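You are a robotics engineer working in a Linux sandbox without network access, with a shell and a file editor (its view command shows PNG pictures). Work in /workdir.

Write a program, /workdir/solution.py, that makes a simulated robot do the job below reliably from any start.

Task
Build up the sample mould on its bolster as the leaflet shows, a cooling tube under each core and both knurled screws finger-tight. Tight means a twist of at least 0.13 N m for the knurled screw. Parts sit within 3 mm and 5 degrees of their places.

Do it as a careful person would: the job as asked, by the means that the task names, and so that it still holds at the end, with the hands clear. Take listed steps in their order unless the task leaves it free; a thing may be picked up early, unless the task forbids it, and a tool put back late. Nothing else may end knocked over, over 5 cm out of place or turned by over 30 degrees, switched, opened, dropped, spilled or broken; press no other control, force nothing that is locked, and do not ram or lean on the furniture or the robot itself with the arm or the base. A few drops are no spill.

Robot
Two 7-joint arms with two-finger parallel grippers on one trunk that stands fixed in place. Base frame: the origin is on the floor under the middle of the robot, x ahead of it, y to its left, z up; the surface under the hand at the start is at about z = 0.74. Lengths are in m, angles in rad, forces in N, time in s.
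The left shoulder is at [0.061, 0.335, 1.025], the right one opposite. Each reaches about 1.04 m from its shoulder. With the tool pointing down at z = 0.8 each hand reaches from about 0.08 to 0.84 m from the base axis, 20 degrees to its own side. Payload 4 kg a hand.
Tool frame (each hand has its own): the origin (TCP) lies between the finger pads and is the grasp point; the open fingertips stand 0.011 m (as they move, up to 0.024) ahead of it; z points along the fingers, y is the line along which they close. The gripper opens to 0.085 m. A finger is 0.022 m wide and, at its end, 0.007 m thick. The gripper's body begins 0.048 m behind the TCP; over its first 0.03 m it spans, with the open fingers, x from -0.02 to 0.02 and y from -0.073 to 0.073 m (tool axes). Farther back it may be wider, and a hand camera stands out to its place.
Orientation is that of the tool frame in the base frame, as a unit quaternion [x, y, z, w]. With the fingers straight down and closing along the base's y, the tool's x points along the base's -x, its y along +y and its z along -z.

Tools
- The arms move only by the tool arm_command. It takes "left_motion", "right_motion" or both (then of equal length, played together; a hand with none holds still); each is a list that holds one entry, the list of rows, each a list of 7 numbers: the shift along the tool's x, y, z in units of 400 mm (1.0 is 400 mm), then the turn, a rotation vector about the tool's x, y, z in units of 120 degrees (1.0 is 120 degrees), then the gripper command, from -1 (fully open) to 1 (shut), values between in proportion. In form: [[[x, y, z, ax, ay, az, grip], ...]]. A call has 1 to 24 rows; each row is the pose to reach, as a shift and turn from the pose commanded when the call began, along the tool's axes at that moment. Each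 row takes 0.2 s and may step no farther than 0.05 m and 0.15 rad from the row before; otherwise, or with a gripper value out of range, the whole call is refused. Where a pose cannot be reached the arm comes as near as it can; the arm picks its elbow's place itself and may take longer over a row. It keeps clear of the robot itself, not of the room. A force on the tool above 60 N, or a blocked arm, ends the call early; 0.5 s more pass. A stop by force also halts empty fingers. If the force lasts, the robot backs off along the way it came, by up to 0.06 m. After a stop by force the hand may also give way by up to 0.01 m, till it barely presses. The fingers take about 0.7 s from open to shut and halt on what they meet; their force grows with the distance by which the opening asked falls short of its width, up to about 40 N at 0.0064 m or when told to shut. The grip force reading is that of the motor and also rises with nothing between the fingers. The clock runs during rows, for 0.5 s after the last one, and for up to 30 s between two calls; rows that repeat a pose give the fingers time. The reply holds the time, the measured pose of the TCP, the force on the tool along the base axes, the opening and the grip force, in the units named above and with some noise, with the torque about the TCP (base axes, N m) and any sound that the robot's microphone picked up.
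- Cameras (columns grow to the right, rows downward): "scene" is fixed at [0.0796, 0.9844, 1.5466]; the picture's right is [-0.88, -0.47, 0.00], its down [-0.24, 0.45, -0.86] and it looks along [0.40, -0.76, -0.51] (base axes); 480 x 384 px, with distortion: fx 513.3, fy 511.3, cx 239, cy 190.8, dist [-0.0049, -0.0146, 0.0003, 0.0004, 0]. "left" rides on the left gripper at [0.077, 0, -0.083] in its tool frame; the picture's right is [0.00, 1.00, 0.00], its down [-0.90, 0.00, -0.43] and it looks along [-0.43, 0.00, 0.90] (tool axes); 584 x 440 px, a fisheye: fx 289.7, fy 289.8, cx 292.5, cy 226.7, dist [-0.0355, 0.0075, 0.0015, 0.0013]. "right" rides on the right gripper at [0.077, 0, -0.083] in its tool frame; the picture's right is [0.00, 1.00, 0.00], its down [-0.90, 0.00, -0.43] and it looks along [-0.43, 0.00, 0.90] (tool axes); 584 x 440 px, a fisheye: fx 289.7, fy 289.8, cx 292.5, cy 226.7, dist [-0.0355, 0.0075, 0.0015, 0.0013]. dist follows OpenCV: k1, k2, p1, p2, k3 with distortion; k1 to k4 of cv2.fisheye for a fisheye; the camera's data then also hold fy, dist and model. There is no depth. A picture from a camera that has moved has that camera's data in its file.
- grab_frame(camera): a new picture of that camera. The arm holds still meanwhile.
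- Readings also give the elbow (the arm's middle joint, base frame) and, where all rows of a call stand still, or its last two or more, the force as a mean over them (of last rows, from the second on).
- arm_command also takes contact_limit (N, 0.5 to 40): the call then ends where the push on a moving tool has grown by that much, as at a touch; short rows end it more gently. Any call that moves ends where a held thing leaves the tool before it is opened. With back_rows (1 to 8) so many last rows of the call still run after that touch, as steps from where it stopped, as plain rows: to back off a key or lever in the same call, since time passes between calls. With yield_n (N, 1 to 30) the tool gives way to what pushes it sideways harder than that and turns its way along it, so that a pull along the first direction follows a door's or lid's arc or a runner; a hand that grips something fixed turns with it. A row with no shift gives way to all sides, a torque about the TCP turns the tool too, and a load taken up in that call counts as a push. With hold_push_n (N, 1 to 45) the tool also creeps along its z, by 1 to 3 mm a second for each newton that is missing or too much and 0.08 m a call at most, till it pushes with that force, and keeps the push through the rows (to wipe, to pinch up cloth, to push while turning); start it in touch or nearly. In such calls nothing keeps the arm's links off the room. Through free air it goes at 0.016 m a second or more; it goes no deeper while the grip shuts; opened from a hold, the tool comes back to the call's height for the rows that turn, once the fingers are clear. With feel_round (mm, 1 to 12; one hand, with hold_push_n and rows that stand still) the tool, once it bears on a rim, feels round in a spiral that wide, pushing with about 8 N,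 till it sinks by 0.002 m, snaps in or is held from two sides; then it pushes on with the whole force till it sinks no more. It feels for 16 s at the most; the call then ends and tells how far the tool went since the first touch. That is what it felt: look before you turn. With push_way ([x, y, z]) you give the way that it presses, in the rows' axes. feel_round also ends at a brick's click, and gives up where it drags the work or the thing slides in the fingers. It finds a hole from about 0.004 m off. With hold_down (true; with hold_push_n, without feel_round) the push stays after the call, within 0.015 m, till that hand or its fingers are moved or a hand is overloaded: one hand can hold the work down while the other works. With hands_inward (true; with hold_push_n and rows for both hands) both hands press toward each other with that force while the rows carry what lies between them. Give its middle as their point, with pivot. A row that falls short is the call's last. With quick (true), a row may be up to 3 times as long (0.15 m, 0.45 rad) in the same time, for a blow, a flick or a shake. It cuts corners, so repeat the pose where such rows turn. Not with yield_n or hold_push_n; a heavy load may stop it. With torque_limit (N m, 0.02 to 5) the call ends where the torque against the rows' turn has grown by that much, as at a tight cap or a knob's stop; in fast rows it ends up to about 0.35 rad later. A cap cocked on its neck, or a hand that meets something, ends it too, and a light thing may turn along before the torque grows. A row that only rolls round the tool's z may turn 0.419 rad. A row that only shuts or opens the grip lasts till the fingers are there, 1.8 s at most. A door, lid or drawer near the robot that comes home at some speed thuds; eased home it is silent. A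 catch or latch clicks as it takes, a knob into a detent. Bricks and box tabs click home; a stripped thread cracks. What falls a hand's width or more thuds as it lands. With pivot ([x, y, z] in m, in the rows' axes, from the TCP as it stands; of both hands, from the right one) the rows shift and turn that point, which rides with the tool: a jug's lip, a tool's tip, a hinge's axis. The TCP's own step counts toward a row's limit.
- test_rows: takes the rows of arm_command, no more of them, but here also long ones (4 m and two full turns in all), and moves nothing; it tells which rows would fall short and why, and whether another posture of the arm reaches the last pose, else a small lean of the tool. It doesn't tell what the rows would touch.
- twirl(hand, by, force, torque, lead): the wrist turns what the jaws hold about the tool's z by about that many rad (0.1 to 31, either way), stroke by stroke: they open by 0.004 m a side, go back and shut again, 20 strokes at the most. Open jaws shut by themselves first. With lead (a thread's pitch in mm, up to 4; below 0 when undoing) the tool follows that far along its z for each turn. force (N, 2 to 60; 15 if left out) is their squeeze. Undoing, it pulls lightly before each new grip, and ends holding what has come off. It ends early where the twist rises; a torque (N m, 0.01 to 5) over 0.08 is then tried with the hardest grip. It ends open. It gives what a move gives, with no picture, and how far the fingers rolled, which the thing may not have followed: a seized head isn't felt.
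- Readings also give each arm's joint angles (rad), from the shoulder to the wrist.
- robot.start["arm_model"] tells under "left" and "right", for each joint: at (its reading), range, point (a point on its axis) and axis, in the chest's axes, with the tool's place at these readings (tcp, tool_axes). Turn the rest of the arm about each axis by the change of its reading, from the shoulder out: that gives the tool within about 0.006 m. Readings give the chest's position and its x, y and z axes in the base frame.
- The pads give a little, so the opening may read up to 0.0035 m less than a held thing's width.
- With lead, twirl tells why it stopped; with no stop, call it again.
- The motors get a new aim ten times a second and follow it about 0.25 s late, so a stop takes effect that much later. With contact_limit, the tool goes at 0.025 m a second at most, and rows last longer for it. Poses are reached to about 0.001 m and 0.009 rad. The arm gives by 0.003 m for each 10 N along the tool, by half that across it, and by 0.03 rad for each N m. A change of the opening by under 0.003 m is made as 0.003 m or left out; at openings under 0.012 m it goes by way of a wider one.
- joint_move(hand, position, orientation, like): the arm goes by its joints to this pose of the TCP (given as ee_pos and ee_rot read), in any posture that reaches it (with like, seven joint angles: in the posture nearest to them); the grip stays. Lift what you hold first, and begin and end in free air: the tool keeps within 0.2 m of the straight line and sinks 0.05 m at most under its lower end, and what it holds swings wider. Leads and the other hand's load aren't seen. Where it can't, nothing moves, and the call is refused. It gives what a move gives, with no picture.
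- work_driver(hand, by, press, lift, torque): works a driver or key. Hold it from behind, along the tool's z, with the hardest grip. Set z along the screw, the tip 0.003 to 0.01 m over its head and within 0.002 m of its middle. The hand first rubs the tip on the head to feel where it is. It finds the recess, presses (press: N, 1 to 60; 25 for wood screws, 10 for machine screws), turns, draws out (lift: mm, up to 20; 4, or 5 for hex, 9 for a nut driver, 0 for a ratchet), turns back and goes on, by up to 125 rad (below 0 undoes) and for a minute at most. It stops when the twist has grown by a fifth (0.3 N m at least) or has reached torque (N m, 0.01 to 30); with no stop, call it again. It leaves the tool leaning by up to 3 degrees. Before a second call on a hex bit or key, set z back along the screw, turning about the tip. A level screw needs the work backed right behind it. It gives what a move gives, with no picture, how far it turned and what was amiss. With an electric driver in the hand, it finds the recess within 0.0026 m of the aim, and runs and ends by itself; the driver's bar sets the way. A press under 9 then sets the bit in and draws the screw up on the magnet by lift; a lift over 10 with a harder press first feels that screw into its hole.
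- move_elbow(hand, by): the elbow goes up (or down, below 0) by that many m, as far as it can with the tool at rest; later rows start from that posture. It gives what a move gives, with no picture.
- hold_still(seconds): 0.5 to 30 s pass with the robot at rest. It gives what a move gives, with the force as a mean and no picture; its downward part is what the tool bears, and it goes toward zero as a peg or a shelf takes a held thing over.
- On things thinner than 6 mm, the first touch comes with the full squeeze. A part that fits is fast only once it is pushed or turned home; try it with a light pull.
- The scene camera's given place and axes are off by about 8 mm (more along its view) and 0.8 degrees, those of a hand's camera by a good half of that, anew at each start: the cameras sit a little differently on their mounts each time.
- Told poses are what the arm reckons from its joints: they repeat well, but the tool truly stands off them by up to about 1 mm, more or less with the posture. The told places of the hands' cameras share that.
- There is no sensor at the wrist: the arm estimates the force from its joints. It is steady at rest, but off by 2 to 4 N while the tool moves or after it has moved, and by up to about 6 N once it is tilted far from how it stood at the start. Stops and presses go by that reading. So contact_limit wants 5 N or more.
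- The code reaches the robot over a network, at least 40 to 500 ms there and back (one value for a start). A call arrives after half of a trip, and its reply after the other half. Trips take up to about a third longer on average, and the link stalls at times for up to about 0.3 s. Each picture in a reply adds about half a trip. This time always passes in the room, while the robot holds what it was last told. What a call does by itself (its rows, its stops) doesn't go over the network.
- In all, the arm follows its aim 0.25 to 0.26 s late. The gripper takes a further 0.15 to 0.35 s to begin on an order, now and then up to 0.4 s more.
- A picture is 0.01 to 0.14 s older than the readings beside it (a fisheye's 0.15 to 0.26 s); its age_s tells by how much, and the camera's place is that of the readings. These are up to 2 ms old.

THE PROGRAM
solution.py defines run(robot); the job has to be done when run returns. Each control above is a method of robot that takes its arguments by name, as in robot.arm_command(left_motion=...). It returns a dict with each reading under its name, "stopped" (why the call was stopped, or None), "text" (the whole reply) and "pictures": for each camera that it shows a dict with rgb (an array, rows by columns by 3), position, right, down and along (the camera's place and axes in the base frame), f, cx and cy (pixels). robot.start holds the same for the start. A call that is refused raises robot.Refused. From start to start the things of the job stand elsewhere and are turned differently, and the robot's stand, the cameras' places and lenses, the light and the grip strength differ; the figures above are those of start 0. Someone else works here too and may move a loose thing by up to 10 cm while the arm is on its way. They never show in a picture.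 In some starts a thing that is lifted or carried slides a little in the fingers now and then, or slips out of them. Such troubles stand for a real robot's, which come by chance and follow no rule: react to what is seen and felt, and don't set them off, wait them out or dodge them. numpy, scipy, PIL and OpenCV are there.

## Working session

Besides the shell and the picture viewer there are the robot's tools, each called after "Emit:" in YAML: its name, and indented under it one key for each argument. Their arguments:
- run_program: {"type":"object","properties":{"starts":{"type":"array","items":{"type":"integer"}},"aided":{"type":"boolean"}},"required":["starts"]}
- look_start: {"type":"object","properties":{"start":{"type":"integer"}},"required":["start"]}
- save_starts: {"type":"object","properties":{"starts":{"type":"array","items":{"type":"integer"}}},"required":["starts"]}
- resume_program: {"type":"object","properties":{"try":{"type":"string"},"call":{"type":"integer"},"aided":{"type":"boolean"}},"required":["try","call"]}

Start 0 reads:
t: 0.0
left_ee_pos: [0.4445, 0.1198, 1.0644]
left_ee_rot: [0.0, 1.0, 0.0, 0.0]
left_force: [0.0, 0.0, 0.0]
left_moment: [0.0, 0.0, 0.0]
left_grip_width: 0.0851
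left_gripper_force: 0.0
left_joint angles: [0.129, 0.36, -0.539, 1.412, 0.185, 1.419, 2.473]
left_elbow: [0.2039, 0.3179, 1.42]
right_ee_pos: [0.5411, -0.4156, 1.0072]
right_ee_rot: [-0.001, 1.0, 0.0, 0.001]
right_force: [0.0, 0.0, 0.0]
right_moment: [0.0, 0.0, 0.0]
right_grip_width: 0.0851
right_gripper_force: 0.0
right_joint angles: [0.379, 0.572, 0.953, 1.414, -0.466, 1.389, -2.56]
right_elbow: [0.279, -0.2519, 1.376]
chest position: [-0.0001, -0.0, 1.0249]
chest axes: [[1.0, 0.0004, 0.0], [-0.0004, 1.0, 0.0], [0.0, 0.0, 1.0]]
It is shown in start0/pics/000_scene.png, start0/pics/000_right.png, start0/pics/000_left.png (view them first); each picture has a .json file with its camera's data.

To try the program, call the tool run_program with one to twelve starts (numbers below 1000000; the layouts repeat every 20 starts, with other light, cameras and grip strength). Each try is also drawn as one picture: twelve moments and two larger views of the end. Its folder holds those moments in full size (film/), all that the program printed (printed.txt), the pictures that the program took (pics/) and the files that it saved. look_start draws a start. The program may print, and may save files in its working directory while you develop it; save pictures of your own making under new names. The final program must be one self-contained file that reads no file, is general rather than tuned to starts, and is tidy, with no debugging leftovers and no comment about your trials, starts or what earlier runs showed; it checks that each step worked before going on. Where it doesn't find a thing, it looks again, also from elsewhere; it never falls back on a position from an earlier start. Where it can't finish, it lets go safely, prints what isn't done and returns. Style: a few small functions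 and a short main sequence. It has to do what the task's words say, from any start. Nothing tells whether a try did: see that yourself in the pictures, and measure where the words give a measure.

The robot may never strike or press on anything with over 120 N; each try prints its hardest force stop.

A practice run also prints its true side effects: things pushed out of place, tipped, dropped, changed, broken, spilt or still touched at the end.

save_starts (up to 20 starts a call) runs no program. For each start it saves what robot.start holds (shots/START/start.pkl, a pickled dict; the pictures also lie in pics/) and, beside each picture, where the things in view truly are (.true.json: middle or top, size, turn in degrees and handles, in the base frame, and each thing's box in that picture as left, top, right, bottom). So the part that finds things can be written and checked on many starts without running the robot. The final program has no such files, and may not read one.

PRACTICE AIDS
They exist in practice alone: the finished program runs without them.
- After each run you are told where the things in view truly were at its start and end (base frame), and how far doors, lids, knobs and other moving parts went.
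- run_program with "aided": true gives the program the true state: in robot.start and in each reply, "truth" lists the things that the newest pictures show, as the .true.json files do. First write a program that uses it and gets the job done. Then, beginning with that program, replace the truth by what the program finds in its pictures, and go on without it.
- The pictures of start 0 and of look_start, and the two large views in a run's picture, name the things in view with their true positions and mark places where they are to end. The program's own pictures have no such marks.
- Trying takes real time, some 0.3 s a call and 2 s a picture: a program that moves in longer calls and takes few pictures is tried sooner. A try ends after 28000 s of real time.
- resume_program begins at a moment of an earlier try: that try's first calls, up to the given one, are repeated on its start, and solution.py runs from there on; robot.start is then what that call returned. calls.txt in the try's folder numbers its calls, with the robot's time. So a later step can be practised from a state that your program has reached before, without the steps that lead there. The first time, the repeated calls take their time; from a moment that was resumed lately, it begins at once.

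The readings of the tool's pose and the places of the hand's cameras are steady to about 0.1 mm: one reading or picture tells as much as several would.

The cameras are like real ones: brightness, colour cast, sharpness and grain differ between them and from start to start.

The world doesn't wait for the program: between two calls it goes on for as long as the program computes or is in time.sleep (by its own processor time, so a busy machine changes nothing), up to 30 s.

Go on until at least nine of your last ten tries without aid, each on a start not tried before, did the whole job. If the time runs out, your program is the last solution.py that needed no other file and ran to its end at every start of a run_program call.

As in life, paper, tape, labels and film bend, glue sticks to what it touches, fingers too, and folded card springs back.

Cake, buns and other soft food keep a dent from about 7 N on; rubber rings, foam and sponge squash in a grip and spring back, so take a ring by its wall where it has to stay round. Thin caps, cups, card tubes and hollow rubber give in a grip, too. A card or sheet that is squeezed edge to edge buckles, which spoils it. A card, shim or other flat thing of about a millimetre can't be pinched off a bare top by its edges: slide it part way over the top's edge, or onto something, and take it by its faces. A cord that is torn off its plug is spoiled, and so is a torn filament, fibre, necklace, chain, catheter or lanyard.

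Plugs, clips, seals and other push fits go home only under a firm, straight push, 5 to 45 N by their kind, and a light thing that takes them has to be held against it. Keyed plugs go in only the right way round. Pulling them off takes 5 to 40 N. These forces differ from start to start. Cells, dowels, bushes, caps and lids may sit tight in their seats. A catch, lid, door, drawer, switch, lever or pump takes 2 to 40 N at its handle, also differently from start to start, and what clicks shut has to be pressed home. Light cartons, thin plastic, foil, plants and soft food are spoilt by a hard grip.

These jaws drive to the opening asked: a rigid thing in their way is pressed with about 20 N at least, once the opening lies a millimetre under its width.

```bash
cd /workdir; ls -laR . | head -50; cat start0/pics/*.json; nproc; free -g; python3 -V
```

```text
.:
total 16
drwxr-xr-x  4 agent agent 4096 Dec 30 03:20 .
drwxr-xr-x 22 root  root  4096 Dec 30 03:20 ..
drwxr-xr-x  2 agent agent 4096 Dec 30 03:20 pics
drwxr-xr-x  3 agent agent 4096 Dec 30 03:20 start0

./pics:
total 8
drwxr-xr-x 2 agent agent 4096 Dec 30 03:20 .
drwxr-xr-x 4 agent agent 4096 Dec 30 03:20 ..

./start0:
total 12
drwxr-xr-x 3 agent agent 4096 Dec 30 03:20 .
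drwxr-xr-x 4 agent agent 4096 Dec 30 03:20 ..
drwxr-xr-x 2 agent agent 4096 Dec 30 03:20 pics

./start0/pics:
total 1024
drwxr-xr-x 2 agent agent   4096 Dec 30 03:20 .
drwxr-xr-x 3 agent agent   4096 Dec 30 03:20 ..
-rw-r--r-- 1 agent agent    271 Jan  1  1970 000_left.json
-rw-r--r-- 1 agent agent 385365 Jan  1  1970 000_left.png
-rw-r--r-- 1 agent agent    268 Jan  1  1970 000_right.json
-rw-r--r-- 1 agent agent 365970 Jan  1  1970 000_right.png
-rw-r--r-- 1 agent agent    275 Jan  1  1970 000_scene.json
-rw-r--r-- 1 agent agent 268802 Jan  1  1970 000_scene.png
{"position": [0.3671, 0.1197, 1.1486], "right": [-0.0008, 1.0, 0.0019], "down": [0.9017, -0.0001, 0.4324], "along": [0.4324, 0.002, -0.9017], "f": 289.7, "cx": 292.5, "cy": 226.7, "fy": 289.8, "dist": [-0.0355, 0.0075, 0.0015, 0.0013], "model": "fisheye", "age_s": 0.204}{"position": [0.463, -0.4154, 1.0901], "right": [-0.0022, 1.0, 0.0023], "down": [0.9014, 0.001, 0.4331], "along": [0.433, 0.003, -0.9014], "f": 289.7, "cx": 292.5, "cy": 226.7, "fy": 289.8, "dist": [-0.0355, 0.0075, 0.0015, 0.0013], "model": "fisheye", "age_s": 0.202}{"position": [0.0796, 0.9844, 1.5466], "right": [-0.8841, -0.4672, 0.0], "down": [-0.2387, 0.4518, -0.8596], "along": [0.4016, -0.76, -0.511], "f": 513.3, "cx": 239.0, "cy": 190.8, "fy": 511.3, "dist": [-0.0049, -0.0146, 0.0003, 0.0004, 0], "model": "radial", "age_s": 0.067}2
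               total        used        free      shared  buff/cache   available
Mem:               3           0           3           0           0           3
Swap:              0           0           0
Python 3.13.15
```

View /workdir/start0/pics/000_scene.png

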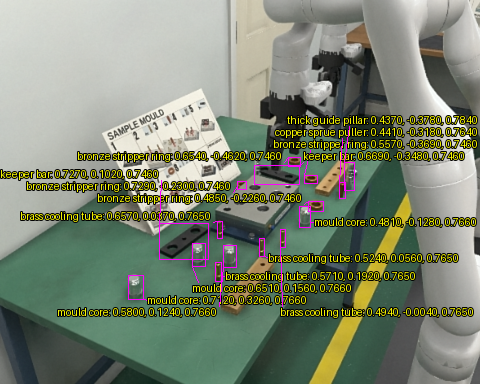

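View /workdir/start0/pics/000_left.png

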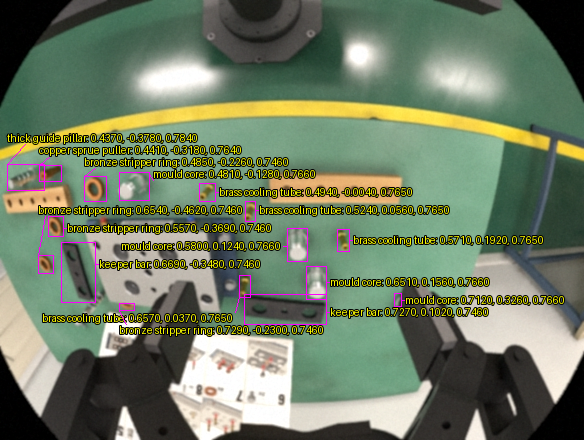

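View /workdir/start0/pics/000_right.png

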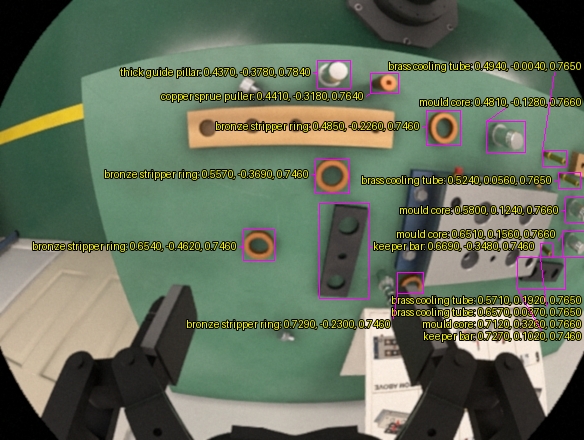

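Emit:
save_starts:
  starts: [0,1,2,3,4,5,6,7,8,9,10,11,12,13,14,15,16,17,18,19]

```text
shots/0: start.pkl, pics/000_scene.true.json, pics/000_right.true.json, pics/000_left.true.json
shots/1: start.pkl, pics/000_scene.true.json, pics/000_right.true.json, pics/000_left.true.json
shots/2: start.pkl, pics/000_scene.true.json, pics/000_right.true.json, pics/000_left.true.json
shots/3: start.pkl, pics/000_scene.true.json, pics/000_right.true.json, pics/000_left.true.json
shots/4: start.pkl, pics/000_scene.true.json, pics/000_right.true.json, pics/000_left.true.json
shots/5: start.pkl, pics/000_scene.true.json, pics/000_right.true.json, pics/000_left.true.json
shots/6: start.pkl, pics/000_scene.true.json, pics/000_right.true.json, pics/000_left.true.json
shots/7: start.pkl, pics/000_scene.true.json, pics/000_right.true.json, pics/000_left.true.json
shots/8: start.pkl, pics/000_scene.true.json, pics/000_right.true.json, pics/000_left.true.json
shots/9: start.pkl, pics/000_scene.true.json, pics/000_right.true.json, pics/000_left.true.json
shots/10: start.pkl, pics/000_scene.true.json, pics/000_right.true.json, pics/000_left.true.json
shots/11: start.pkl, pics/000_scene.true.json, pics/000_right.true.json, pics/000_left.true.json
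shots/12: start.pkl, pics/000_scene.true.json, pics/000_right.true.json, pics/000_left.true.json
shots/13: start.pkl, pics/000_scene.true.json, pics/000_right.true.json, pics/000_left.true.json
shots/14: start.pkl, pics/000_scene.true.json, pics/000_right.true.json, pics/000_left.true.json
shots/15: start.pkl, pics/000_scene.true.json, pics/000_right.true.json, pics/000_left.true.json
shots/16: start.pkl, pics/000_scene.true.json, pics/000_right.true.json, pics/000_left.true.json
shots/17: start.pkl, pics/000_scene.true.json, pics/000_right.true.json, pics/000_left.true.json
shots/18: start.pkl, pics/000_scene.true.json, pics/000_right.true.json, pics/000_left.true.json
shots/19: start.pkl, pics/000_scene.true.json, pics/000_right.true.json, pics/000_left.true.json
```

```bash
cd /workdir; ls -R shots/0; for c in scene left right; do python3 -c "
import json
d=json.load(open('shots/0/pics/000_$c.true.json'))
print(type(d))
for x in (d if isinstance(d,list) else d.items()): print(x)
"; done
python3 -c "
import pickle
d=pickle.load(open('shots/0/start.pkl','rb'))
for k,v in d.items():
    if k=='pictures':
        for c,p in v.items(): print(c,{a:(b if a!='rgb' else b.shape) for a,b in p.items()})
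    else: print(k,v)
"; pip list 2>/dev/null
```

```text
shots/0:
pics
start.pkl

shots/0/pics:
000_left.json
000_left.png
000_left.true.json
000_right.json
000_right.png
000_right.true.json
000_scene.json
000_scene.png
000_scene.true.json
<class 'dict'>
('time_s', 0.0)
('things', [{'name': 'brass cooling tube', 'centre': [0.571, 0.192, 0.765], 'size': [0.013, 0.013, 0.05], 'yaw': 74.0, 'tilt': 0, 'foot_top_z': [0.74, 0.79], 'box': [215, 262, 221, 281]}, {'name': 'mould core', 'centre': [0.651, 0.156, 0.766], 'size': [0.032, 0.032, 0.051], 'yaw': 110.0, 'tilt': 0, 'foot_top_z': [0.74, 0.791], 'box': [192, 243, 205, 266]}, {'name': 'bronze stripper ring', 'centre': [0.654, -0.462, 0.746], 'size': [0.04, 0.04, 0.012], 'yaw': 179.0, 'tilt': 0, 'foot_top_z': [0.74, 0.752], 'box': [288, 157, 300, 166]}, {'name': 'brass cooling tube', 'centre': [0.524, 0.056, 0.765], 'size': [0.013, 0.013, 0.05], 'yaw': 148.0, 'tilt': 0, 'foot_top_z': [0.74, 0.79], 'box': [259, 238, 264, 256]}, {'name': 'mould core', 'centre': [0.481, -0.128, 0.766], 'size': [0.032, 0.032, 0.051], 'yaw': 72.0, 'tilt': 0, 'foot_top_z': [0.74, 0.791], 'box': [299, 206, 310, 227]}, {'name': 'bronze stripper ring', 'centre': [0.485, -0.226, 0.746], 'size': [0.04, 0.04, 0.012], 'yaw': -172.0, 'tilt': 0, 'foot_top_z': [0.74, 0.752], 'box': [308, 201, 323, 211]}, {'name': 'brass cooling tube', 'centre': [0.657, 0.037, 0.765], 'size': [0.013, 0.013, 0.05], 'yaw': -143.0, 'tilt': 0, 'foot_top_z': [0.74, 0.79], 'box': [217, 221, 222, 238]}, {'name': 'mould core', 'centre': [0.712, 0.326, 0.766], 'size': [0.032, 0.032, 0.051], 'yaw': -85.0, 'tilt': 0, 'foot_top_z': [0.74, 0.791], 'box': [128, 275, 143, 299]}, {'name': 'bronze stripper ring', 'centre': [0.557, -0.369, 0.746], 'size': [0.04, 0.04, 0.012], 'yaw': 2.0, 'tilt':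 0, 'foot_top_z': [0.74, 0.752], 'box': [304, 175, 317, 183]}, {'name': 'brass cooling tube', 'centre': [0.494, -0.004, 0.765], 'size': [0.013, 0.013, 0.05], 'yaw': 128.0, 'tilt': 0, 'foot_top_z': [0.74, 0.79], 'box': [280, 229, 285, 247]}, {'name': 'mould core', 'centre': [0.58, 0.124, 0.766], 'size': [0.032, 0.032, 0.051], 'yaw': -144.0, 'tilt': 0, 'foot_top_z': [0.74, 0.791], 'box': [223, 245, 236, 267]}, {'name': 'bronze stripper ring', 'centre': [0.729, -0.23, 0.746], 'size': [0.04, 0.04, 0.012], 'yaw': 88.0, 'tilt': 0, 'foot_top_z': [0.74, 0.752], 'box': [237, 181, 246, 189]}, {'name': 'keeper bar', 'centre': [0.727, 0.102, 0.746], 'size': [0.144, 0.044, 0.012], 'yaw': -97.0, 'tilt': 0, 'foot_top_z': [0.74, 0.752], 'box': [159, 223, 208, 259]}, {'name': 'keeper bar', 'centre': [0.669, -0.348, 0.746], 'size': [0.144, 0.044, 0.012], 'yaw': -6.0, 'tilt': 0, 'foot_top_z': [0.74, 0.752], 'box': [254, 165, 299, 184]}, {'name': 'copper sprue puller', 'centre': [0.441, -0.318, 0.764], 'size': [0.018, 0.018, 0.048], 'yaw': -69.0, 'tilt': 0, 'foot_top_z': [0.74, 0.788], 'box': [339, 182, 345, 198]}, {'name': 'thick guide pillar', 'centre': [0.437, -0.378, 0.784], 'size': [0.026, 0.026, 0.088], 'yaw': -44.0, 'tilt': 0, 'foot_top_z': [0.74, 0.828], 'box': [344, 162, 354, 190]}])
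<class 'dict'>
('time_s', 0.0)
('things', [{'name': 'brass cooling tube', 'centre': [0.571, 0.192, 0.765], 'size': [0.013, 0.013, 0.05], 'yaw': 74.0, 'tilt': 0, 'foot_top_z': [0.74, 0.79], 'box': [337, 229, 349, 251]}, {'name': 'mould core', 'centre': [0.651, 0.156, 0.766], 'size': [0.032, 0.032, 0.051], 'yaw': 110.0, 'tilt': 0, 'foot_top_z': [0.74, 0.791], 'box': [306, 266, 326, 299]}, {'name': 'bronze stripper ring', 'centre': [0.654, -0.462, 0.746], 'size': [0.04, 0.04, 0.012], 'yaw': 179.0, 'tilt': 0, 'foot_top_z': [0.74, 0.752], 'box': [38, 255, 53, 273]}, {'name': 'brass cooling tube', 'centre': [0.524, 0.056, 0.765], 'size': [0.013, 0.013, 0.05], 'yaw': 148.0, 'tilt': 0, 'foot_top_z': [0.74, 0.79], 'box': [245, 201, 255, 221]}, {'name': 'mould core', 'centre': [0.481, -0.128, 0.766], 'size': [0.032, 0.032, 0.051], 'yaw': 72.0, 'tilt': 0, 'foot_top_z': [0.74, 0.791], 'box': [119, 172, 149, 200]}, {'name': 'bronze stripper ring', 'centre': [0.485, -0.226, 0.746], 'size': [0.04, 0.04, 0.012], 'yaw': -172.0, 'tilt': 0, 'foot_top_z': [0.74, 0.752], 'box': [84, 176, 106, 201]}, {'name': 'brass cooling tube', 'centre': [0.657, 0.037, 0.765], 'size': [0.013, 0.013, 0.05], 'yaw': -143.0, 'tilt': 0, 'foot_top_z': [0.74, 0.79], 'box': [239, 275, 250, 297]}, {'name': 'mould core', 'centre': [0.712, 0.326, 0.766], 'size': [0.032, 0.032, 0.051], 'yaw': -85.0, 'tilt': 0, 'foot_top_z': [0.74, 0.791], 'box': [394, 293, 401, 306]}, {'name': 'bronze stripper ring', 'centre': [0.557, -0.369, 0.746], 'size': [0.04, 0.04, 0.012], 'yaw': 2.0, 'tilt': 0, 'foot_top_z': [0.74, 0.752], 'box': [48, 216, 63, 236]}, {'name': 'brass cooling tube', 'centre': [0.494, -0.004, 0.765], 'size': [0.013, 0.013, 0.05], 'yaw': 128.0, 'tilt': 0, 'foot_top_z': [0.74, 0.79], 'box': [199, 183, 215, 201]}, {'name':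 'mould core', 'centre': [0.58, 0.124, 0.766], 'size': [0.032, 0.032, 0.051], 'yaw': -144.0, 'tilt': 0, 'foot_top_z': [0.74, 0.791], 'box': [287, 228, 307, 261]}, {'name': 'bronze stripper ring', 'centre': [0.729, -0.23, 0.746], 'size': [0.04, 0.04, 0.012], 'yaw': 88.0, 'tilt': 0, 'foot_top_z': [0.74, 0.752], 'box': [119, 303, 134, 310]}, {'name': 'keeper bar', 'centre': [0.727, 0.102, 0.746], 'size': [0.144, 0.044, 0.012], 'yaw': -97.0, 'tilt': 0, 'foot_top_z': [0.74, 0.752], 'box': [244, 294, 326, 324]}, {'name': 'keeper bar', 'centre': [0.669, -0.348, 0.746], 'size': [0.144, 0.044, 0.012], 'yaw': -6.0, 'tilt': 0, 'foot_top_z': [0.74, 0.752], 'box': [61, 242, 95, 302]}, {'name': 'copper sprue puller', 'centre': [0.441, -0.318, 0.764], 'size': [0.018, 0.018, 0.048], 'yaw': -69.0, 'tilt': 0, 'foot_top_z': [0.74, 0.788], 'box': [39, 165, 61, 181]}, {'name': 'thick guide pillar', 'centre': [0.437, -0.378, 0.784], 'size': [0.026, 0.026, 0.088], 'yaw': -44.0, 'tilt': 0, 'foot_top_z': [0.74, 0.828], 'box': [7, 164, 44, 190]}])
<class 'dict'>
('time_s', 0.0)
('things', [{'name': 'brass cooling tube', 'centre': [0.571, 0.192, 0.765], 'size': [0.013, 0.013, 0.05], 'yaw': 74.0, 'tilt': 0, 'foot_top_z': [0.74, 0.79], 'box': [584, 200, 603, 215]}, {'name': 'mould core', 'centre': [0.651, 0.156, 0.766], 'size': [0.032, 0.032, 0.051], 'yaw': 110.0, 'tilt': 0, 'foot_top_z': [0.74, 0.791], 'box': [562, 231, 585, 257]}, {'name': 'bronze stripper ring', 'centre': [0.654, -0.462, 0.746], 'size': [0.04, 0.04, 0.012], 'yaw': 179.0, 'tilt': 0, 'foot_top_z': [0.74, 0.752], 'box': [243, 229, 274, 260]}, {'name': 'brass cooling tube', 'centre': [0.524, 0.056, 0.765], 'size': [0.013, 0.013, 0.05], 'yaw': 148.0, 'tilt': 0, 'foot_top_z': [0.74, 0.79], 'box': [558, 172, 580, 188]}, {'name': 'mould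 core', 'centre': [0.481, -0.128, 0.766], 'size': [0.032, 0.032, 0.051], 'yaw': 72.0, 'tilt': 0, 'foot_top_z': [0.74, 0.791], 'box': [486, 121, 525, 152]}, {'name': 'bronze stripper ring', 'centre': [0.485, -0.226, 0.746], 'size': [0.04, 0.04, 0.012], 'yaw': -172.0, 'tilt': 0, 'foot_top_z': [0.74, 0.752], 'box': [426, 110, 460, 145]}, {'name': 'brass cooling tube', 'centre': [0.657, 0.037, 0.765], 'size': [0.013, 0.013, 0.05], 'yaw': -143.0, 'tilt': 0, 'foot_top_z': [0.74, 0.79], 'box': [540, 243, 552, 257]}, {'name': 'mould core', 'centre': [0.712, 0.326, 0.766], 'size': [0.032, 0.032, 0.051], 'yaw': -85.0, 'tilt': 0, 'foot_top_z': [0.74, 0.791], 'box': [585, 250, 606, 276]}, {'name': 'bronze stripper ring', 'centre': [0.557, -0.369, 0.746], 'size': [0.04, 0.04, 0.012], 'yaw': 2.0, 'tilt': 0, 'foot_top_z': [0.74, 0.752], 'box': [315, 159, 349, 193]}, {'name': 'brass cooling tube', 'centre': [0.494, -0.004, 0.765], 'size': [0.013, 0.013, 0.05], 'yaw': 128.0, 'tilt': 0, 'foot_top_z': [0.74, 0.79], 'box': [542, 150, 566, 166]}, {'name': 'mould core', 'centre': [0.58, 0.124, 0.766], 'size': [0.032, 0.032, 0.051], 'yaw': -144.0, 'tilt': 0, 'foot_top_z': [0.74, 0.791], 'box': [565, 197, 590, 222]}, {'name': 'bronze stripper ring', 'centre': [0.729, -0.23, 0.746], 'size': [0.04, 0.04, 0.012], 'yaw': 88.0, 'tilt': 0, 'foot_top_z': [0.74, 0.752], 'box': [397, 272, 423, 293]}, {'name': 'keeper bar', 'centre': [0.727, 0.102, 0.746], 'size': [0.144, 0.044, 0.012], 'yaw': -97.0, 'tilt': 0, 'foot_top_z': [0.74, 0.752], 'box': [517, 257, 565, 289]}, {'name': 'keeper bar', 'centre': [0.669, -0.348, 0.746], 'size': [0.144, 0.044, 0.012], 'yaw': -6.0, 'tilt': 0, 'foot_top_z': [0.74, 0.752], 'box': [319, 203, 369, 298]}, {'name': 'copper sprue puller', 'centre': [0.441, -0.318, 0.764], 'size':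 [0.018, 0.018, 0.048], 'yaw': -69.0, 'tilt': 0, 'foot_top_z': [0.74, 0.788], 'box': [370, 73, 398, 93]}, {'name': 'thick guide pillar', 'centre': [0.437, -0.378, 0.784], 'size': [0.026, 0.026, 0.088], 'yaw': -44.0, 'tilt': 0, 'foot_top_z': [0.74, 0.828], 'box': [317, 60, 350, 88]}])
stopped None
text t: 0.0
left_ee_pos: [0.4445, 0.1198, 1.0644]
left_ee_rot: [0.0, 1.0, 0.0, 0.0]
left_force: [0.0, 0.0, 0.0]
left_moment: [0.0, 0.0, 0.0]
left_grip_width: 0.0851
left_gripper_force: 0.0
left_joint angles: [0.129, 0.36, -0.539, 1.412, 0.185, 1.419, 2.473]
left_elbow: [0.2039, 0.3179, 1.42]
right_ee_pos: [0.5411, -0.4156, 1.0072]
right_ee_rot: [-0.001, 1.0, 0.0, 0.001]
right_force: [0.0, 0.0, 0.0]
right_moment: [0.0, 0.0, 0.0]
right_grip_width: 0.0851
right_gripper_force: 0.0
right_joint angles: [0.379, 0.572, 0.953, 1.414, -0.466, 1.389, -2.56]
right_elbow: [0.279, -0.2519, 1.376]
chest position: [-0.0001, -0.0, 1.0249]
chest axes: [[1.0, 0.0004, 0.0], [-0.0004, 1.0, 0.0], [0.0, 0.0, 1.0]]
t 0.0
left_ee_pos [0.4445, 0.1198, 1.0644]
left_ee_rot [0.0, 1.0, 0.0, 0.0]
left_force [0.0, 0.0, 0.0]
left_moment [0.0, 0.0, 0.0]
left_grip_width 0.0851
left_gripper_force 0.0
left_joint angles [0.129, 0.36, -0.539, 1.412, 0.185, 1.419, 2.473]
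left_elbow [0.2039, 0.3179, 1.42]
right_ee_pos [0.5411, -0.4156, 1.0072]
right_ee_rot [-0.001, 1.0, 0.0, 0.001]
right_force [0.0, 0.0, 0.0]
right_moment [0.0, 0.0, 0.0]
right_grip_width 0.0851
right_gripper_force 0.0
right_joint angles [0.379, 0.572, 0.953, 1.414, -0.466, 1.389, -2.56]
right_elbow [0.279, -0.2519, 1.376]
chest position [-0.0001, -0.0, 1.0249]
chest axes [[1.0, 0.0004, 0.0], [-0.0004, 1.0, 0.0], [0.0, 0.0, 1.0]]
scene {'position': array([0.0796, 0.9844, 1.5466]), 'right': array([-0.8841, -0.4672,  0.    ]), 'down': array([-0.2387,  0.4518, -0.8596]), 'along': array([ 0.4016, -0.76  , -0.511 ]), 'f': 513.3, 'cx': 239.0, 'cy': 190.8, 'fy': 511.3, 'dist': array([-0.0049, -0.0146,  0.0003,  0.0004,  0.    ]), 'model': 'radial', 'age_s': 0.067, 'rgb': (384, 480, 3)}
right {'position': array([ 0.463 , -0.4154,  1.0901]), 'right': array([-0.0022,  1.    ,  0.0023]), 'down': array([0.9014, 0.001 , 0.4331]), 'along': array([ 0.433 ,  0.003 , -0.9014]), 'f': 289.7, 'cx': 292.5, 'cy': 226.7, 'fy': 289.8, 'dist': array([-0.0355,  0.0075,  0.0015,  0.0013]), 'model': 'fisheye', 'age_s': 0.202, 'rgb': (440, 584, 3)}
left {'position': array([0.3671, 0.1197, 1.1486]), 'right': array([-8.0e-04,  1.0e+00,  1.9e-03]), 'down': array([ 9.017e-01, -1.000e-04,  4.324e-01]), 'along': array([ 0.4324,  0.002 , -0.9017]), 'f': 289.7, 'cx': 292.5, 'cy': 226.7, 'fy': 289.8, 'dist': array([-0.0355,  0.0075,  0.0015,  0.0013]), 'model': 'fisheye', 'age_s': 0.204, 'rgb': (440, 584, 3)}
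arm_model {'left': {'at': [0.12968, 0.35901, -0.53983, 1.41249, 0.18413, 1.41948, 2.47243], 'range': [[-3.05433, 3.05433], [-2.19911, 2.19911], [-3.05433, 3.05433], [0.03491, 2.53073], [-3.05433, 3.05433], [-2.04204, 2.04204], [-3.05433, 3.05433]], 'point': [[0.06, 0.33, -0.1284], [0.0607, 0.3353, 0.0], [0.1348, 0.3321, 0.197], [0.2044, 0.3175, 0.3951], [0.3623, 0.1847, 0.365], [0.4443, 0.1196, 0.3491], [0.4444, 0.1195, 0.1816]], 'axis': [[0.0, 0.0, -1.0], [0.1294, 0.9916, 0.0], [0.3484, -0.0454, 0.9363], [0.5881, 0.7884, -0.1806], [0.7757, -0.613, -0.1501], [0.6201, 0.7845, 0.0005], [0.0008, 0.0, -1.0]], 'slides': [False, False, False, False, False, False, False], 'tcp': [0.4445, 0.1195, 0.0396], 'tool_axes': [[-1.0, -0.0003, -0.0008], [-0.0003, 1.0, 0.0], [0.0008, 0.0, -1.0]]}, 'right': {'at': [0.37786, 0.57194, 0.95208, 1.41424, -0.46583, 1.38981, -2.56005], 'range': [[-3.05433, 3.05433], [-2.19911, 2.19911], [-3.05433, 3.05433], [0.03491, 2.53073], [-3.05433, 3.05433], [-2.04204, 2.04204], [-3.05433, 3.05433]], 'point': [[0.06, -0.33, -0.1284], [0.062, -0.335, 0.0], [0.1702, -0.2989, 0.1769], [0.2787, -0.2518, 0.351], [0.4529, -0.3591, 0.3109], [0.5402, -0.4161, 0.2919], [0.5406, -0.4159, 0.1245]], 'axis': [[0.0, 0.0, 1.0], [-0.369, 0.9294, 0.0], [-0.503, -0.1997, -0.8409], [0.4227, 0.7918, -0.4409], [-0.8231, 0.539, 0.1789], [0.548, 0.8364, 0.0012], [-0.0016, -0.0004, 1.0]], 'slides': [False, False, False, False, False, False, False], 'tcp': [0.5408, -0.4158, -0.0176], 'tool_axes': [[-1.0, -0.0015, -0.0016], [-0.0015, 1.0, 0.0004], [0.0016, 0.0004, -1.0]]}}
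```

```bash
cd /workdir; mkdir -p v; cat > util.py <<'E'
import pickle, json, numpy as np, cv2
from PIL import Image
def start(n): return pickle.load(open(f'/workdir/shots/{n}/start.pkl','rb'))
def truth(n):
    out={}
    for c in ('scene','left','right'):
        for t in json.load(open(f'/workdir/shots/{n}/pics/000_{c}.true.json'))['things']:
            out[(t['name'],tuple(t['centre']))]=t
    return list(out.values())
def save(img,name,s=1,interp=cv2.INTER_CUBIC):
    if s!=1: img=cv2.resize(img,None,fx=s,fy=s,interpolation=interp)
    Image.fromarray(img).save('/workdir/v/'+name+'.png')
E
python3 -c "
from util import *
s=start(0)
for c in ('scene','left','right'): save(s['pictures'][c]['rgb'],'s0'+c,3 if c=='scene' else 2.5)
for n in range(20):
    print(n)
    for t in sorted(truth(n),key=lambda t:t['name']): print('   ',t['name'],t['centre'],t['size'],t['yaw'],t['tilt'], {k:v for k,v in t.items() if k not in ('name','centre','size','yaw','tilt','foot_top_z','box')} or '')
" | head -120; python3 -c "import cv2,scipy,numpy;print(cv2.__version__,scipy.__version__,numpy.__version__)"; python3 -c "import torch"; python3 -c "import sklearn"; python3 -c "import matplotlib"; which gcc g++ cc
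```

```text
0
    brass cooling tube [0.571, 0.192, 0.765] [0.013, 0.013, 0.05] 74.0 0 
    brass cooling tube [0.524, 0.056, 0.765] [0.013, 0.013, 0.05] 148.0 0 
    brass cooling tube [0.657, 0.037, 0.765] [0.013, 0.013, 0.05] -143.0 0 
    brass cooling tube [0.494, -0.004, 0.765] [0.013, 0.013, 0.05] 128.0 0 
    bronze stripper ring [0.654, -0.462, 0.746] [0.04, 0.04, 0.012] 179.0 0 
    bronze stripper ring [0.485, -0.226, 0.746] [0.04, 0.04, 0.012] -172.0 0 
    bronze stripper ring [0.557, -0.369, 0.746] [0.04, 0.04, 0.012] 2.0 0 
    bronze stripper ring [0.729, -0.23, 0.746] [0.04, 0.04, 0.012] 88.0 0 
    copper sprue puller [0.441, -0.318, 0.764] [0.018, 0.018, 0.048] -69.0 0 
    keeper bar [0.727, 0.102, 0.746] [0.144, 0.044, 0.012] -97.0 0 
    keeper bar [0.669, -0.348, 0.746] [0.144, 0.044, 0.012] -6.0 0 
    mould core [0.651, 0.156, 0.766] [0.032, 0.032, 0.051] 110.0 0 
    mould core [0.481, -0.128, 0.766] [0.032, 0.032, 0.051] 72.0 0 
    mould core [0.712, 0.326, 0.766] [0.032, 0.032, 0.051] -85.0 0 
    mould core [0.58, 0.124, 0.766] [0.032, 0.032, 0.051] -144.0 0 
    thick guide pillar [0.437, -0.378, 0.784] [0.026, 0.026, 0.088] -44.0 0 
1
    brass cooling tube [0.378, 0.403, 0.765] [0.013, 0.013, 0.05] 152.0 0 
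    brass cooling tube [0.485, -0.023, 0.765] [0.013, 0.013, 0.05] 103.0 0 
    brass cooling tube [0.48, 0.41, 0.765] [0.013, 0.013, 0.05] 136.0 0 
    brass cooling tube [0.384, 0.01, 0.765] [0.013, 0.013, 0.05] 78.0 0 
    bronze stripper ring [0.412, -0.135, 0.746] [0.04, 0.04, 0.012] 106.0 0 
    bronze stripper ring [0.69, -0.269, 0.746] [0.04, 0.04, 0.012] -70.0 0 
    bronze stripper ring [0.55, -0.494, 0.746] [0.04, 0.04, 0.012] 177.0 0 
    bronze stripper ring [0.743, -0.387, 0.746] [0.04, 0.04, 0.012] -79.0 0 
    copper sprue puller [0.392, -0.064, 0.764] [0.018, 0.018, 0.048] 140.0 0 
    keeper bar [0.565, 0.23, 0.746] [0.144, 0.044, 0.012] -139.0 0 
    keeper bar [0.576, -0.289, 0.746] [0.144, 0.044, 0.012] -108.0 0 
    mould core [0.735, 0.366, 0.766] [0.032, 0.032, 0.051] -80.0 0 
    mould core [0.64, 0.333, 0.766] [0.032, 0.032, 0.051] -177.0 0 
    mould core [0.803, 0.197, 0.766] [0.032, 0.032, 0.051] -156.0 0 
    mould core [0.703, 0.166, 0.766] [0.032, 0.032, 0.051] -179.0 0 
    thick guide pillar [0.71, -0.201, 0.784] [0.026, 0.026, 0.088] -12.0 0 
2
    brass cooling tube [0.367, 0.341, 0.765] [0.013, 0.013, 0.05] -48.0 0 
    brass cooling tube [0.617, 0.127, 0.765] [0.013, 0.013, 0.05] -131.0 0 
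    brass cooling tube [0.531, 0.159, 0.765] [0.013, 0.013, 0.05] 60.0 0 
    brass cooling tube [0.385, 0.3, 0.765] [0.013, 0.013, 0.05] -125.0 0 
    bronze stripper ring [0.649, -0.594, 0.746] [0.04, 0.04, 0.012] -119.0 0 
    bronze stripper ring [0.577, -0.554, 0.746] [0.04, 0.04, 0.012] -78.0 0 
    bronze stripper ring [0.383, -0.467, 0.746] [0.04, 0.04, 0.012] 84.0 0 
    bronze stripper ring [0.408, -0.228, 0.746] [0.04, 0.04, 0.012] -142.0 0 
    copper sprue puller [0.768, -0.424, 0.764] [0.018, 0.018, 0.048] 106.0 0 
    keeper bar [0.425, -0.017, 0.746] [0.144, 0.044, 0.012] 49.0 0 
    keeper bar [0.588, -0.322, 0.746] [0.144, 0.044, 0.012] 16.0 0 
    mould core [0.546, 0.107, 0.766] [0.032, 0.032, 0.051] -179.0 0 
    mould core [0.682, -0.115, 0.766] [0.032, 0.032, 0.051] -62.0 0 
    mould core [0.686, 0.066, 0.766] [0.032, 0.032, 0.051] -62.0 0 
    mould core [0.526, 0.321, 0.766] [0.032, 0.032, 0.051] -13.0 0 
    thick guide pillar [0.394, -0.163, 0.784] [0.026, 0.026, 0.088] 96.0 0 
3
    brass cooling tube [0.722, 0.202, 0.765] [0.013, 0.013, 0.05] 72.0 0 
    brass cooling tube [0.617, 0.326, 0.765] [0.013, 0.013, 0.05] 52.0 0 
    brass cooling tube [0.784, 0.31, 0.765] [0.013, 0.013, 0.05] -79.0 0 
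    brass cooling tube [0.612, 0.204, 0.765] [0.013, 0.013, 0.05] -174.0 0 
    bronze stripper ring [0.637, -0.384, 0.746] [0.04, 0.04, 0.012] -111.0 0 
    bronze stripper ring [0.704, -0.46, 0.746] [0.04, 0.04, 0.012] -14.0 0 
    bronze stripper ring [0.522, -0.128, 0.746] [0.04, 0.04, 0.012] -9.0 0 
    bronze stripper ring [0.595, -0.261, 0.746] [0.04, 0.04, 0.012] -62.0 0 
    copper sprue puller [0.434, -0.445, 0.764] [0.018, 0.018, 0.048] -116.0 0 
    keeper bar [0.62, 0.15, 0.746] [0.144, 0.044, 0.012] 2.0 0 
    keeper bar [0.442, -0.158, 0.746] [0.144, 0.044, 0.012] 75.0 0 
    mould core [0.733, 0.004, 0.766] [0.032, 0.032, 0.051] 84.0 0 
    mould core [0.492, -0.006, 0.766] [0.032, 0.032, 0.051] 118.0 0 
    mould core [0.548, 0.379, 0.766] [0.032, 0.032, 0.051] -46.0 0 
    mould core [0.7, 0.253, 0.766] [0.032, 0.032, 0.051] -107.0 0 
    thick guide pillar [0.476, -0.588, 0.784] [0.026, 0.026, 0.088] 74.0 0 
4
    brass cooling tube [0.441, 0.104, 0.765] [0.013, 0.013, 0.05] -4.0 0 
    brass cooling tube [0.525, 0.27, 0.765] [0.013, 0.013, 0.05] 45.0 0 
    brass cooling tube [0.663, 0.14, 0.765] [0.013, 0.013, 0.05] -66.0 0 
    brass cooling tube [0.379, 0.05, 0.765] [0.013, 0.013, 0.05] -1.0 0 
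    bronze stripper ring [0.46, -0.365, 0.746] [0.04, 0.04, 0.012] 89.0 0 
    bronze stripper ring [0.548, -0.388, 0.746] [0.04, 0.04, 0.012] 174.0 0 
    bronze stripper ring [0.552, -0.529, 0.746] [0.04, 0.04, 0.012] -132.0 0 
    bronze stripper ring [0.495, -0.297, 0.746] [0.04, 0.04, 0.012] 78.0 0 
    copper sprue puller [0.38, -0.207, 0.764] [0.018, 0.018, 0.048] 19.0 0 
    keeper bar [0.384, -0.077, 0.746] [0.144, 0.044, 0.012] 68.0 0 
    keeper bar [0.622, -0.311, 0.746] [0.144, 0.044, 0.012] -96.0 0 
    mould core [0.741, 0.248, 0.766] [0.032, 0.032, 0.051] -155.0 0 
    mould core [0.646, -0.098, 0.766] [0.032, 0.032, 0.051] 121.0 0 
    mould core [0.335, 0.269, 0.766] [0.032, 0.032, 0.051] -107.0 0 
    mould core [0.448, 0.275, 0.766] [0.032, 0.032, 0.051] 7.0 0 
    thick guide pillar [0.394, -0.527, 0.784] [0.026, 0.026, 0.088] -174.0 0 
5
    brass cooling tube [0.318, 0.142, 0.765] [0.013, 0.013, 0.05] -57.0 0 
    brass cooling tube [0.369, 0.482, 0.765] [0.013, 0.013, 0.05] 103.0 0 
    brass cooling tube [0.279, -0.064, 0.765] [0.013, 0.013, 0.05] 103.0 0 
    brass cooling tube [0.557, 0.433, 0.765] [0.013, 0.013, 0.05] -64.0 0 
    bronze stripper ring [0.459, -0.271, 0.746] [0.04, 0.04, 0.012] 55.0 0 
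    bronze stripper ring [0.536, -0.229, 0.746] [0.04, 0.04, 0.012] -79.0 0 
    bronze stripper ring [0.55, -0.057, 0.746] [0.04, 0.04, 0.012] -109.0 0 
    bronze stripper ring [0.316, -0.457, 0.746] [0.04, 0.04, 0.012] 145.0 0 
    copper sprue puller [0.292, 0.084, 0.764] [0.018, 0.018, 0.048] 130.0 0 
    keeper bar [0.479, 0.24, 0.746] [0.144, 0.044, 0.012] 160.0 0 
    keeper bar [0.417, -0.192, 0.746] [0.144, 0.044, 0.012] -2.0 0 
    mould core [0.528, 0.14, 0.766] [0.032, 0.032, 0.051] -56.0 0 
    mould core [0.42, 0.384, 0.766] [0.032, 0.032, 0.051] 178.0 0 
    mould core [0.551, 0.355, 0.766] [0.032, 0.032, 0.051] -161.0 0 
    mould core [0.363, 0.421, 0.766] [0.032, 0.032, 0.051] 60.0 0 
    thick guide pillar [0.555, -0.124, 0.784] [0.026, 0.026, 0.088] 42.0 0 
6
    brass cooling tube [0.468, 0.205, 0.765] [0.013, 0.013, 0.05] -73.0 0 
    brass cooling tube [0.341, 0.36, 0.765] [0.013, 0.013, 0.05] 46.0 0 
    brass cooling tube [0.682, 0.056, 0.765] [0.013, 0.013, 0.05] -158.0 0 
    brass cooling tube [0.63, 0.247, 0.765] [0.013, 0.013, 0.05] -64.0 0 
    bronze stripper ring [0.388, -0.007, 0.746] [0.04, 0.04, 0.012] -143.0 0 
    bronze stripper ring [0.331, -0.148, 0.746] [0.04, 0.04, 0.012] 108.0 0 
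    bronze stripper ring [0.473, -0.337, 0.746] [0.04, 0.04, 0.012] -103.0 0 
    bronze stripper ring [0.712, -0.362, 0.746] [0.04, 0.04, 0.012] 148.0 0 
    copper sprue puller [0.456, -0.431, 0.764] [0.018, 0.018, 0.048] 56.0 0 
    keeper bar [0.607, 0.465, 0.746] [0.144, 0.044, 0.012] 14.0 0 
    keeper bar [0.56, -0.224, 0.746] [0.144, 0.044, 0.012] 127.0 0 
    mould core [0.581, 0.339, 0.766] [0.032, 0.032, 0.051] -92.0 0 
    mould core [0.355, 0.174, 0.766] [0.032, 0.032, 0.051] 57.0 0 
    mould core [0.635, 0.12, 0.766] [0.032, 0.032, 0.051] 168.0 0 
    mould core [0.409, 0.109, 0.766] [0.032, 0.032, 0.051] 126.0 0 
    thick guide pillar [0.488, -0.481, 0.784] [0.026, 0.026, 0.088] 98.0 0 
7
4.12.0 1.16.1 2.3.5Traceback (most recent call last):
  File "<string>", line 7, in <module>
    for t in sorted(truth(n),key=lambda t:t['name']): print('   ',t['name'],t['centre'],t['size'],t['yaw'],t['tilt'], {k:v for k,v in t.items() if k not in ('name','centre','size','yaw','tilt','foot_top_z','box')} or '')
                                                      ~~~~~^^^^^^^^^^^^^^^^^^^^^^^^^^^^^^^^^^^^^^^^^^^^^^^^^^^^^^^^^^^^^^^^^^^^^^^^^^^^^^^^^^^^^^^^^^^^^^^^^^^^^^^^^^^^^^^^^^^^^^^^^^^^^^^^^^^^^^^^^^^^^^^^^^^^^^^^^^^^^^^^^
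BrokenPipeError: [Errno 32] Broken pipe
Traceback (most recent call last):
  File "<string>", line 1, in <module>
    import torch
ModuleNotFoundError: No module named 'torch'
Traceback (most recent call last):
  File "<string>", line 1, in <module>
    import sklearn
ModuleNotFoundError: No module named 'sklearn'
Traceback (most recent call last):
  File "<string>", line 1, in <module>
    import matplotlib
ModuleNotFoundError: No module named 'matplotlib'
which: no gcc in (/usr/local/sbin:/usr/local/bin:/usr/sbin:/usr/bin:/sbin:/bin)
which: no g++ in (/usr/local/sbin:/usr/local/bin:/usr/sbin:/usr/bin:/sbin:/bin)
which: no cc in (/usr/local/sbin:/usr/local/bin:/usr/sbin:/usr/bin:/sbin:/bin)
```

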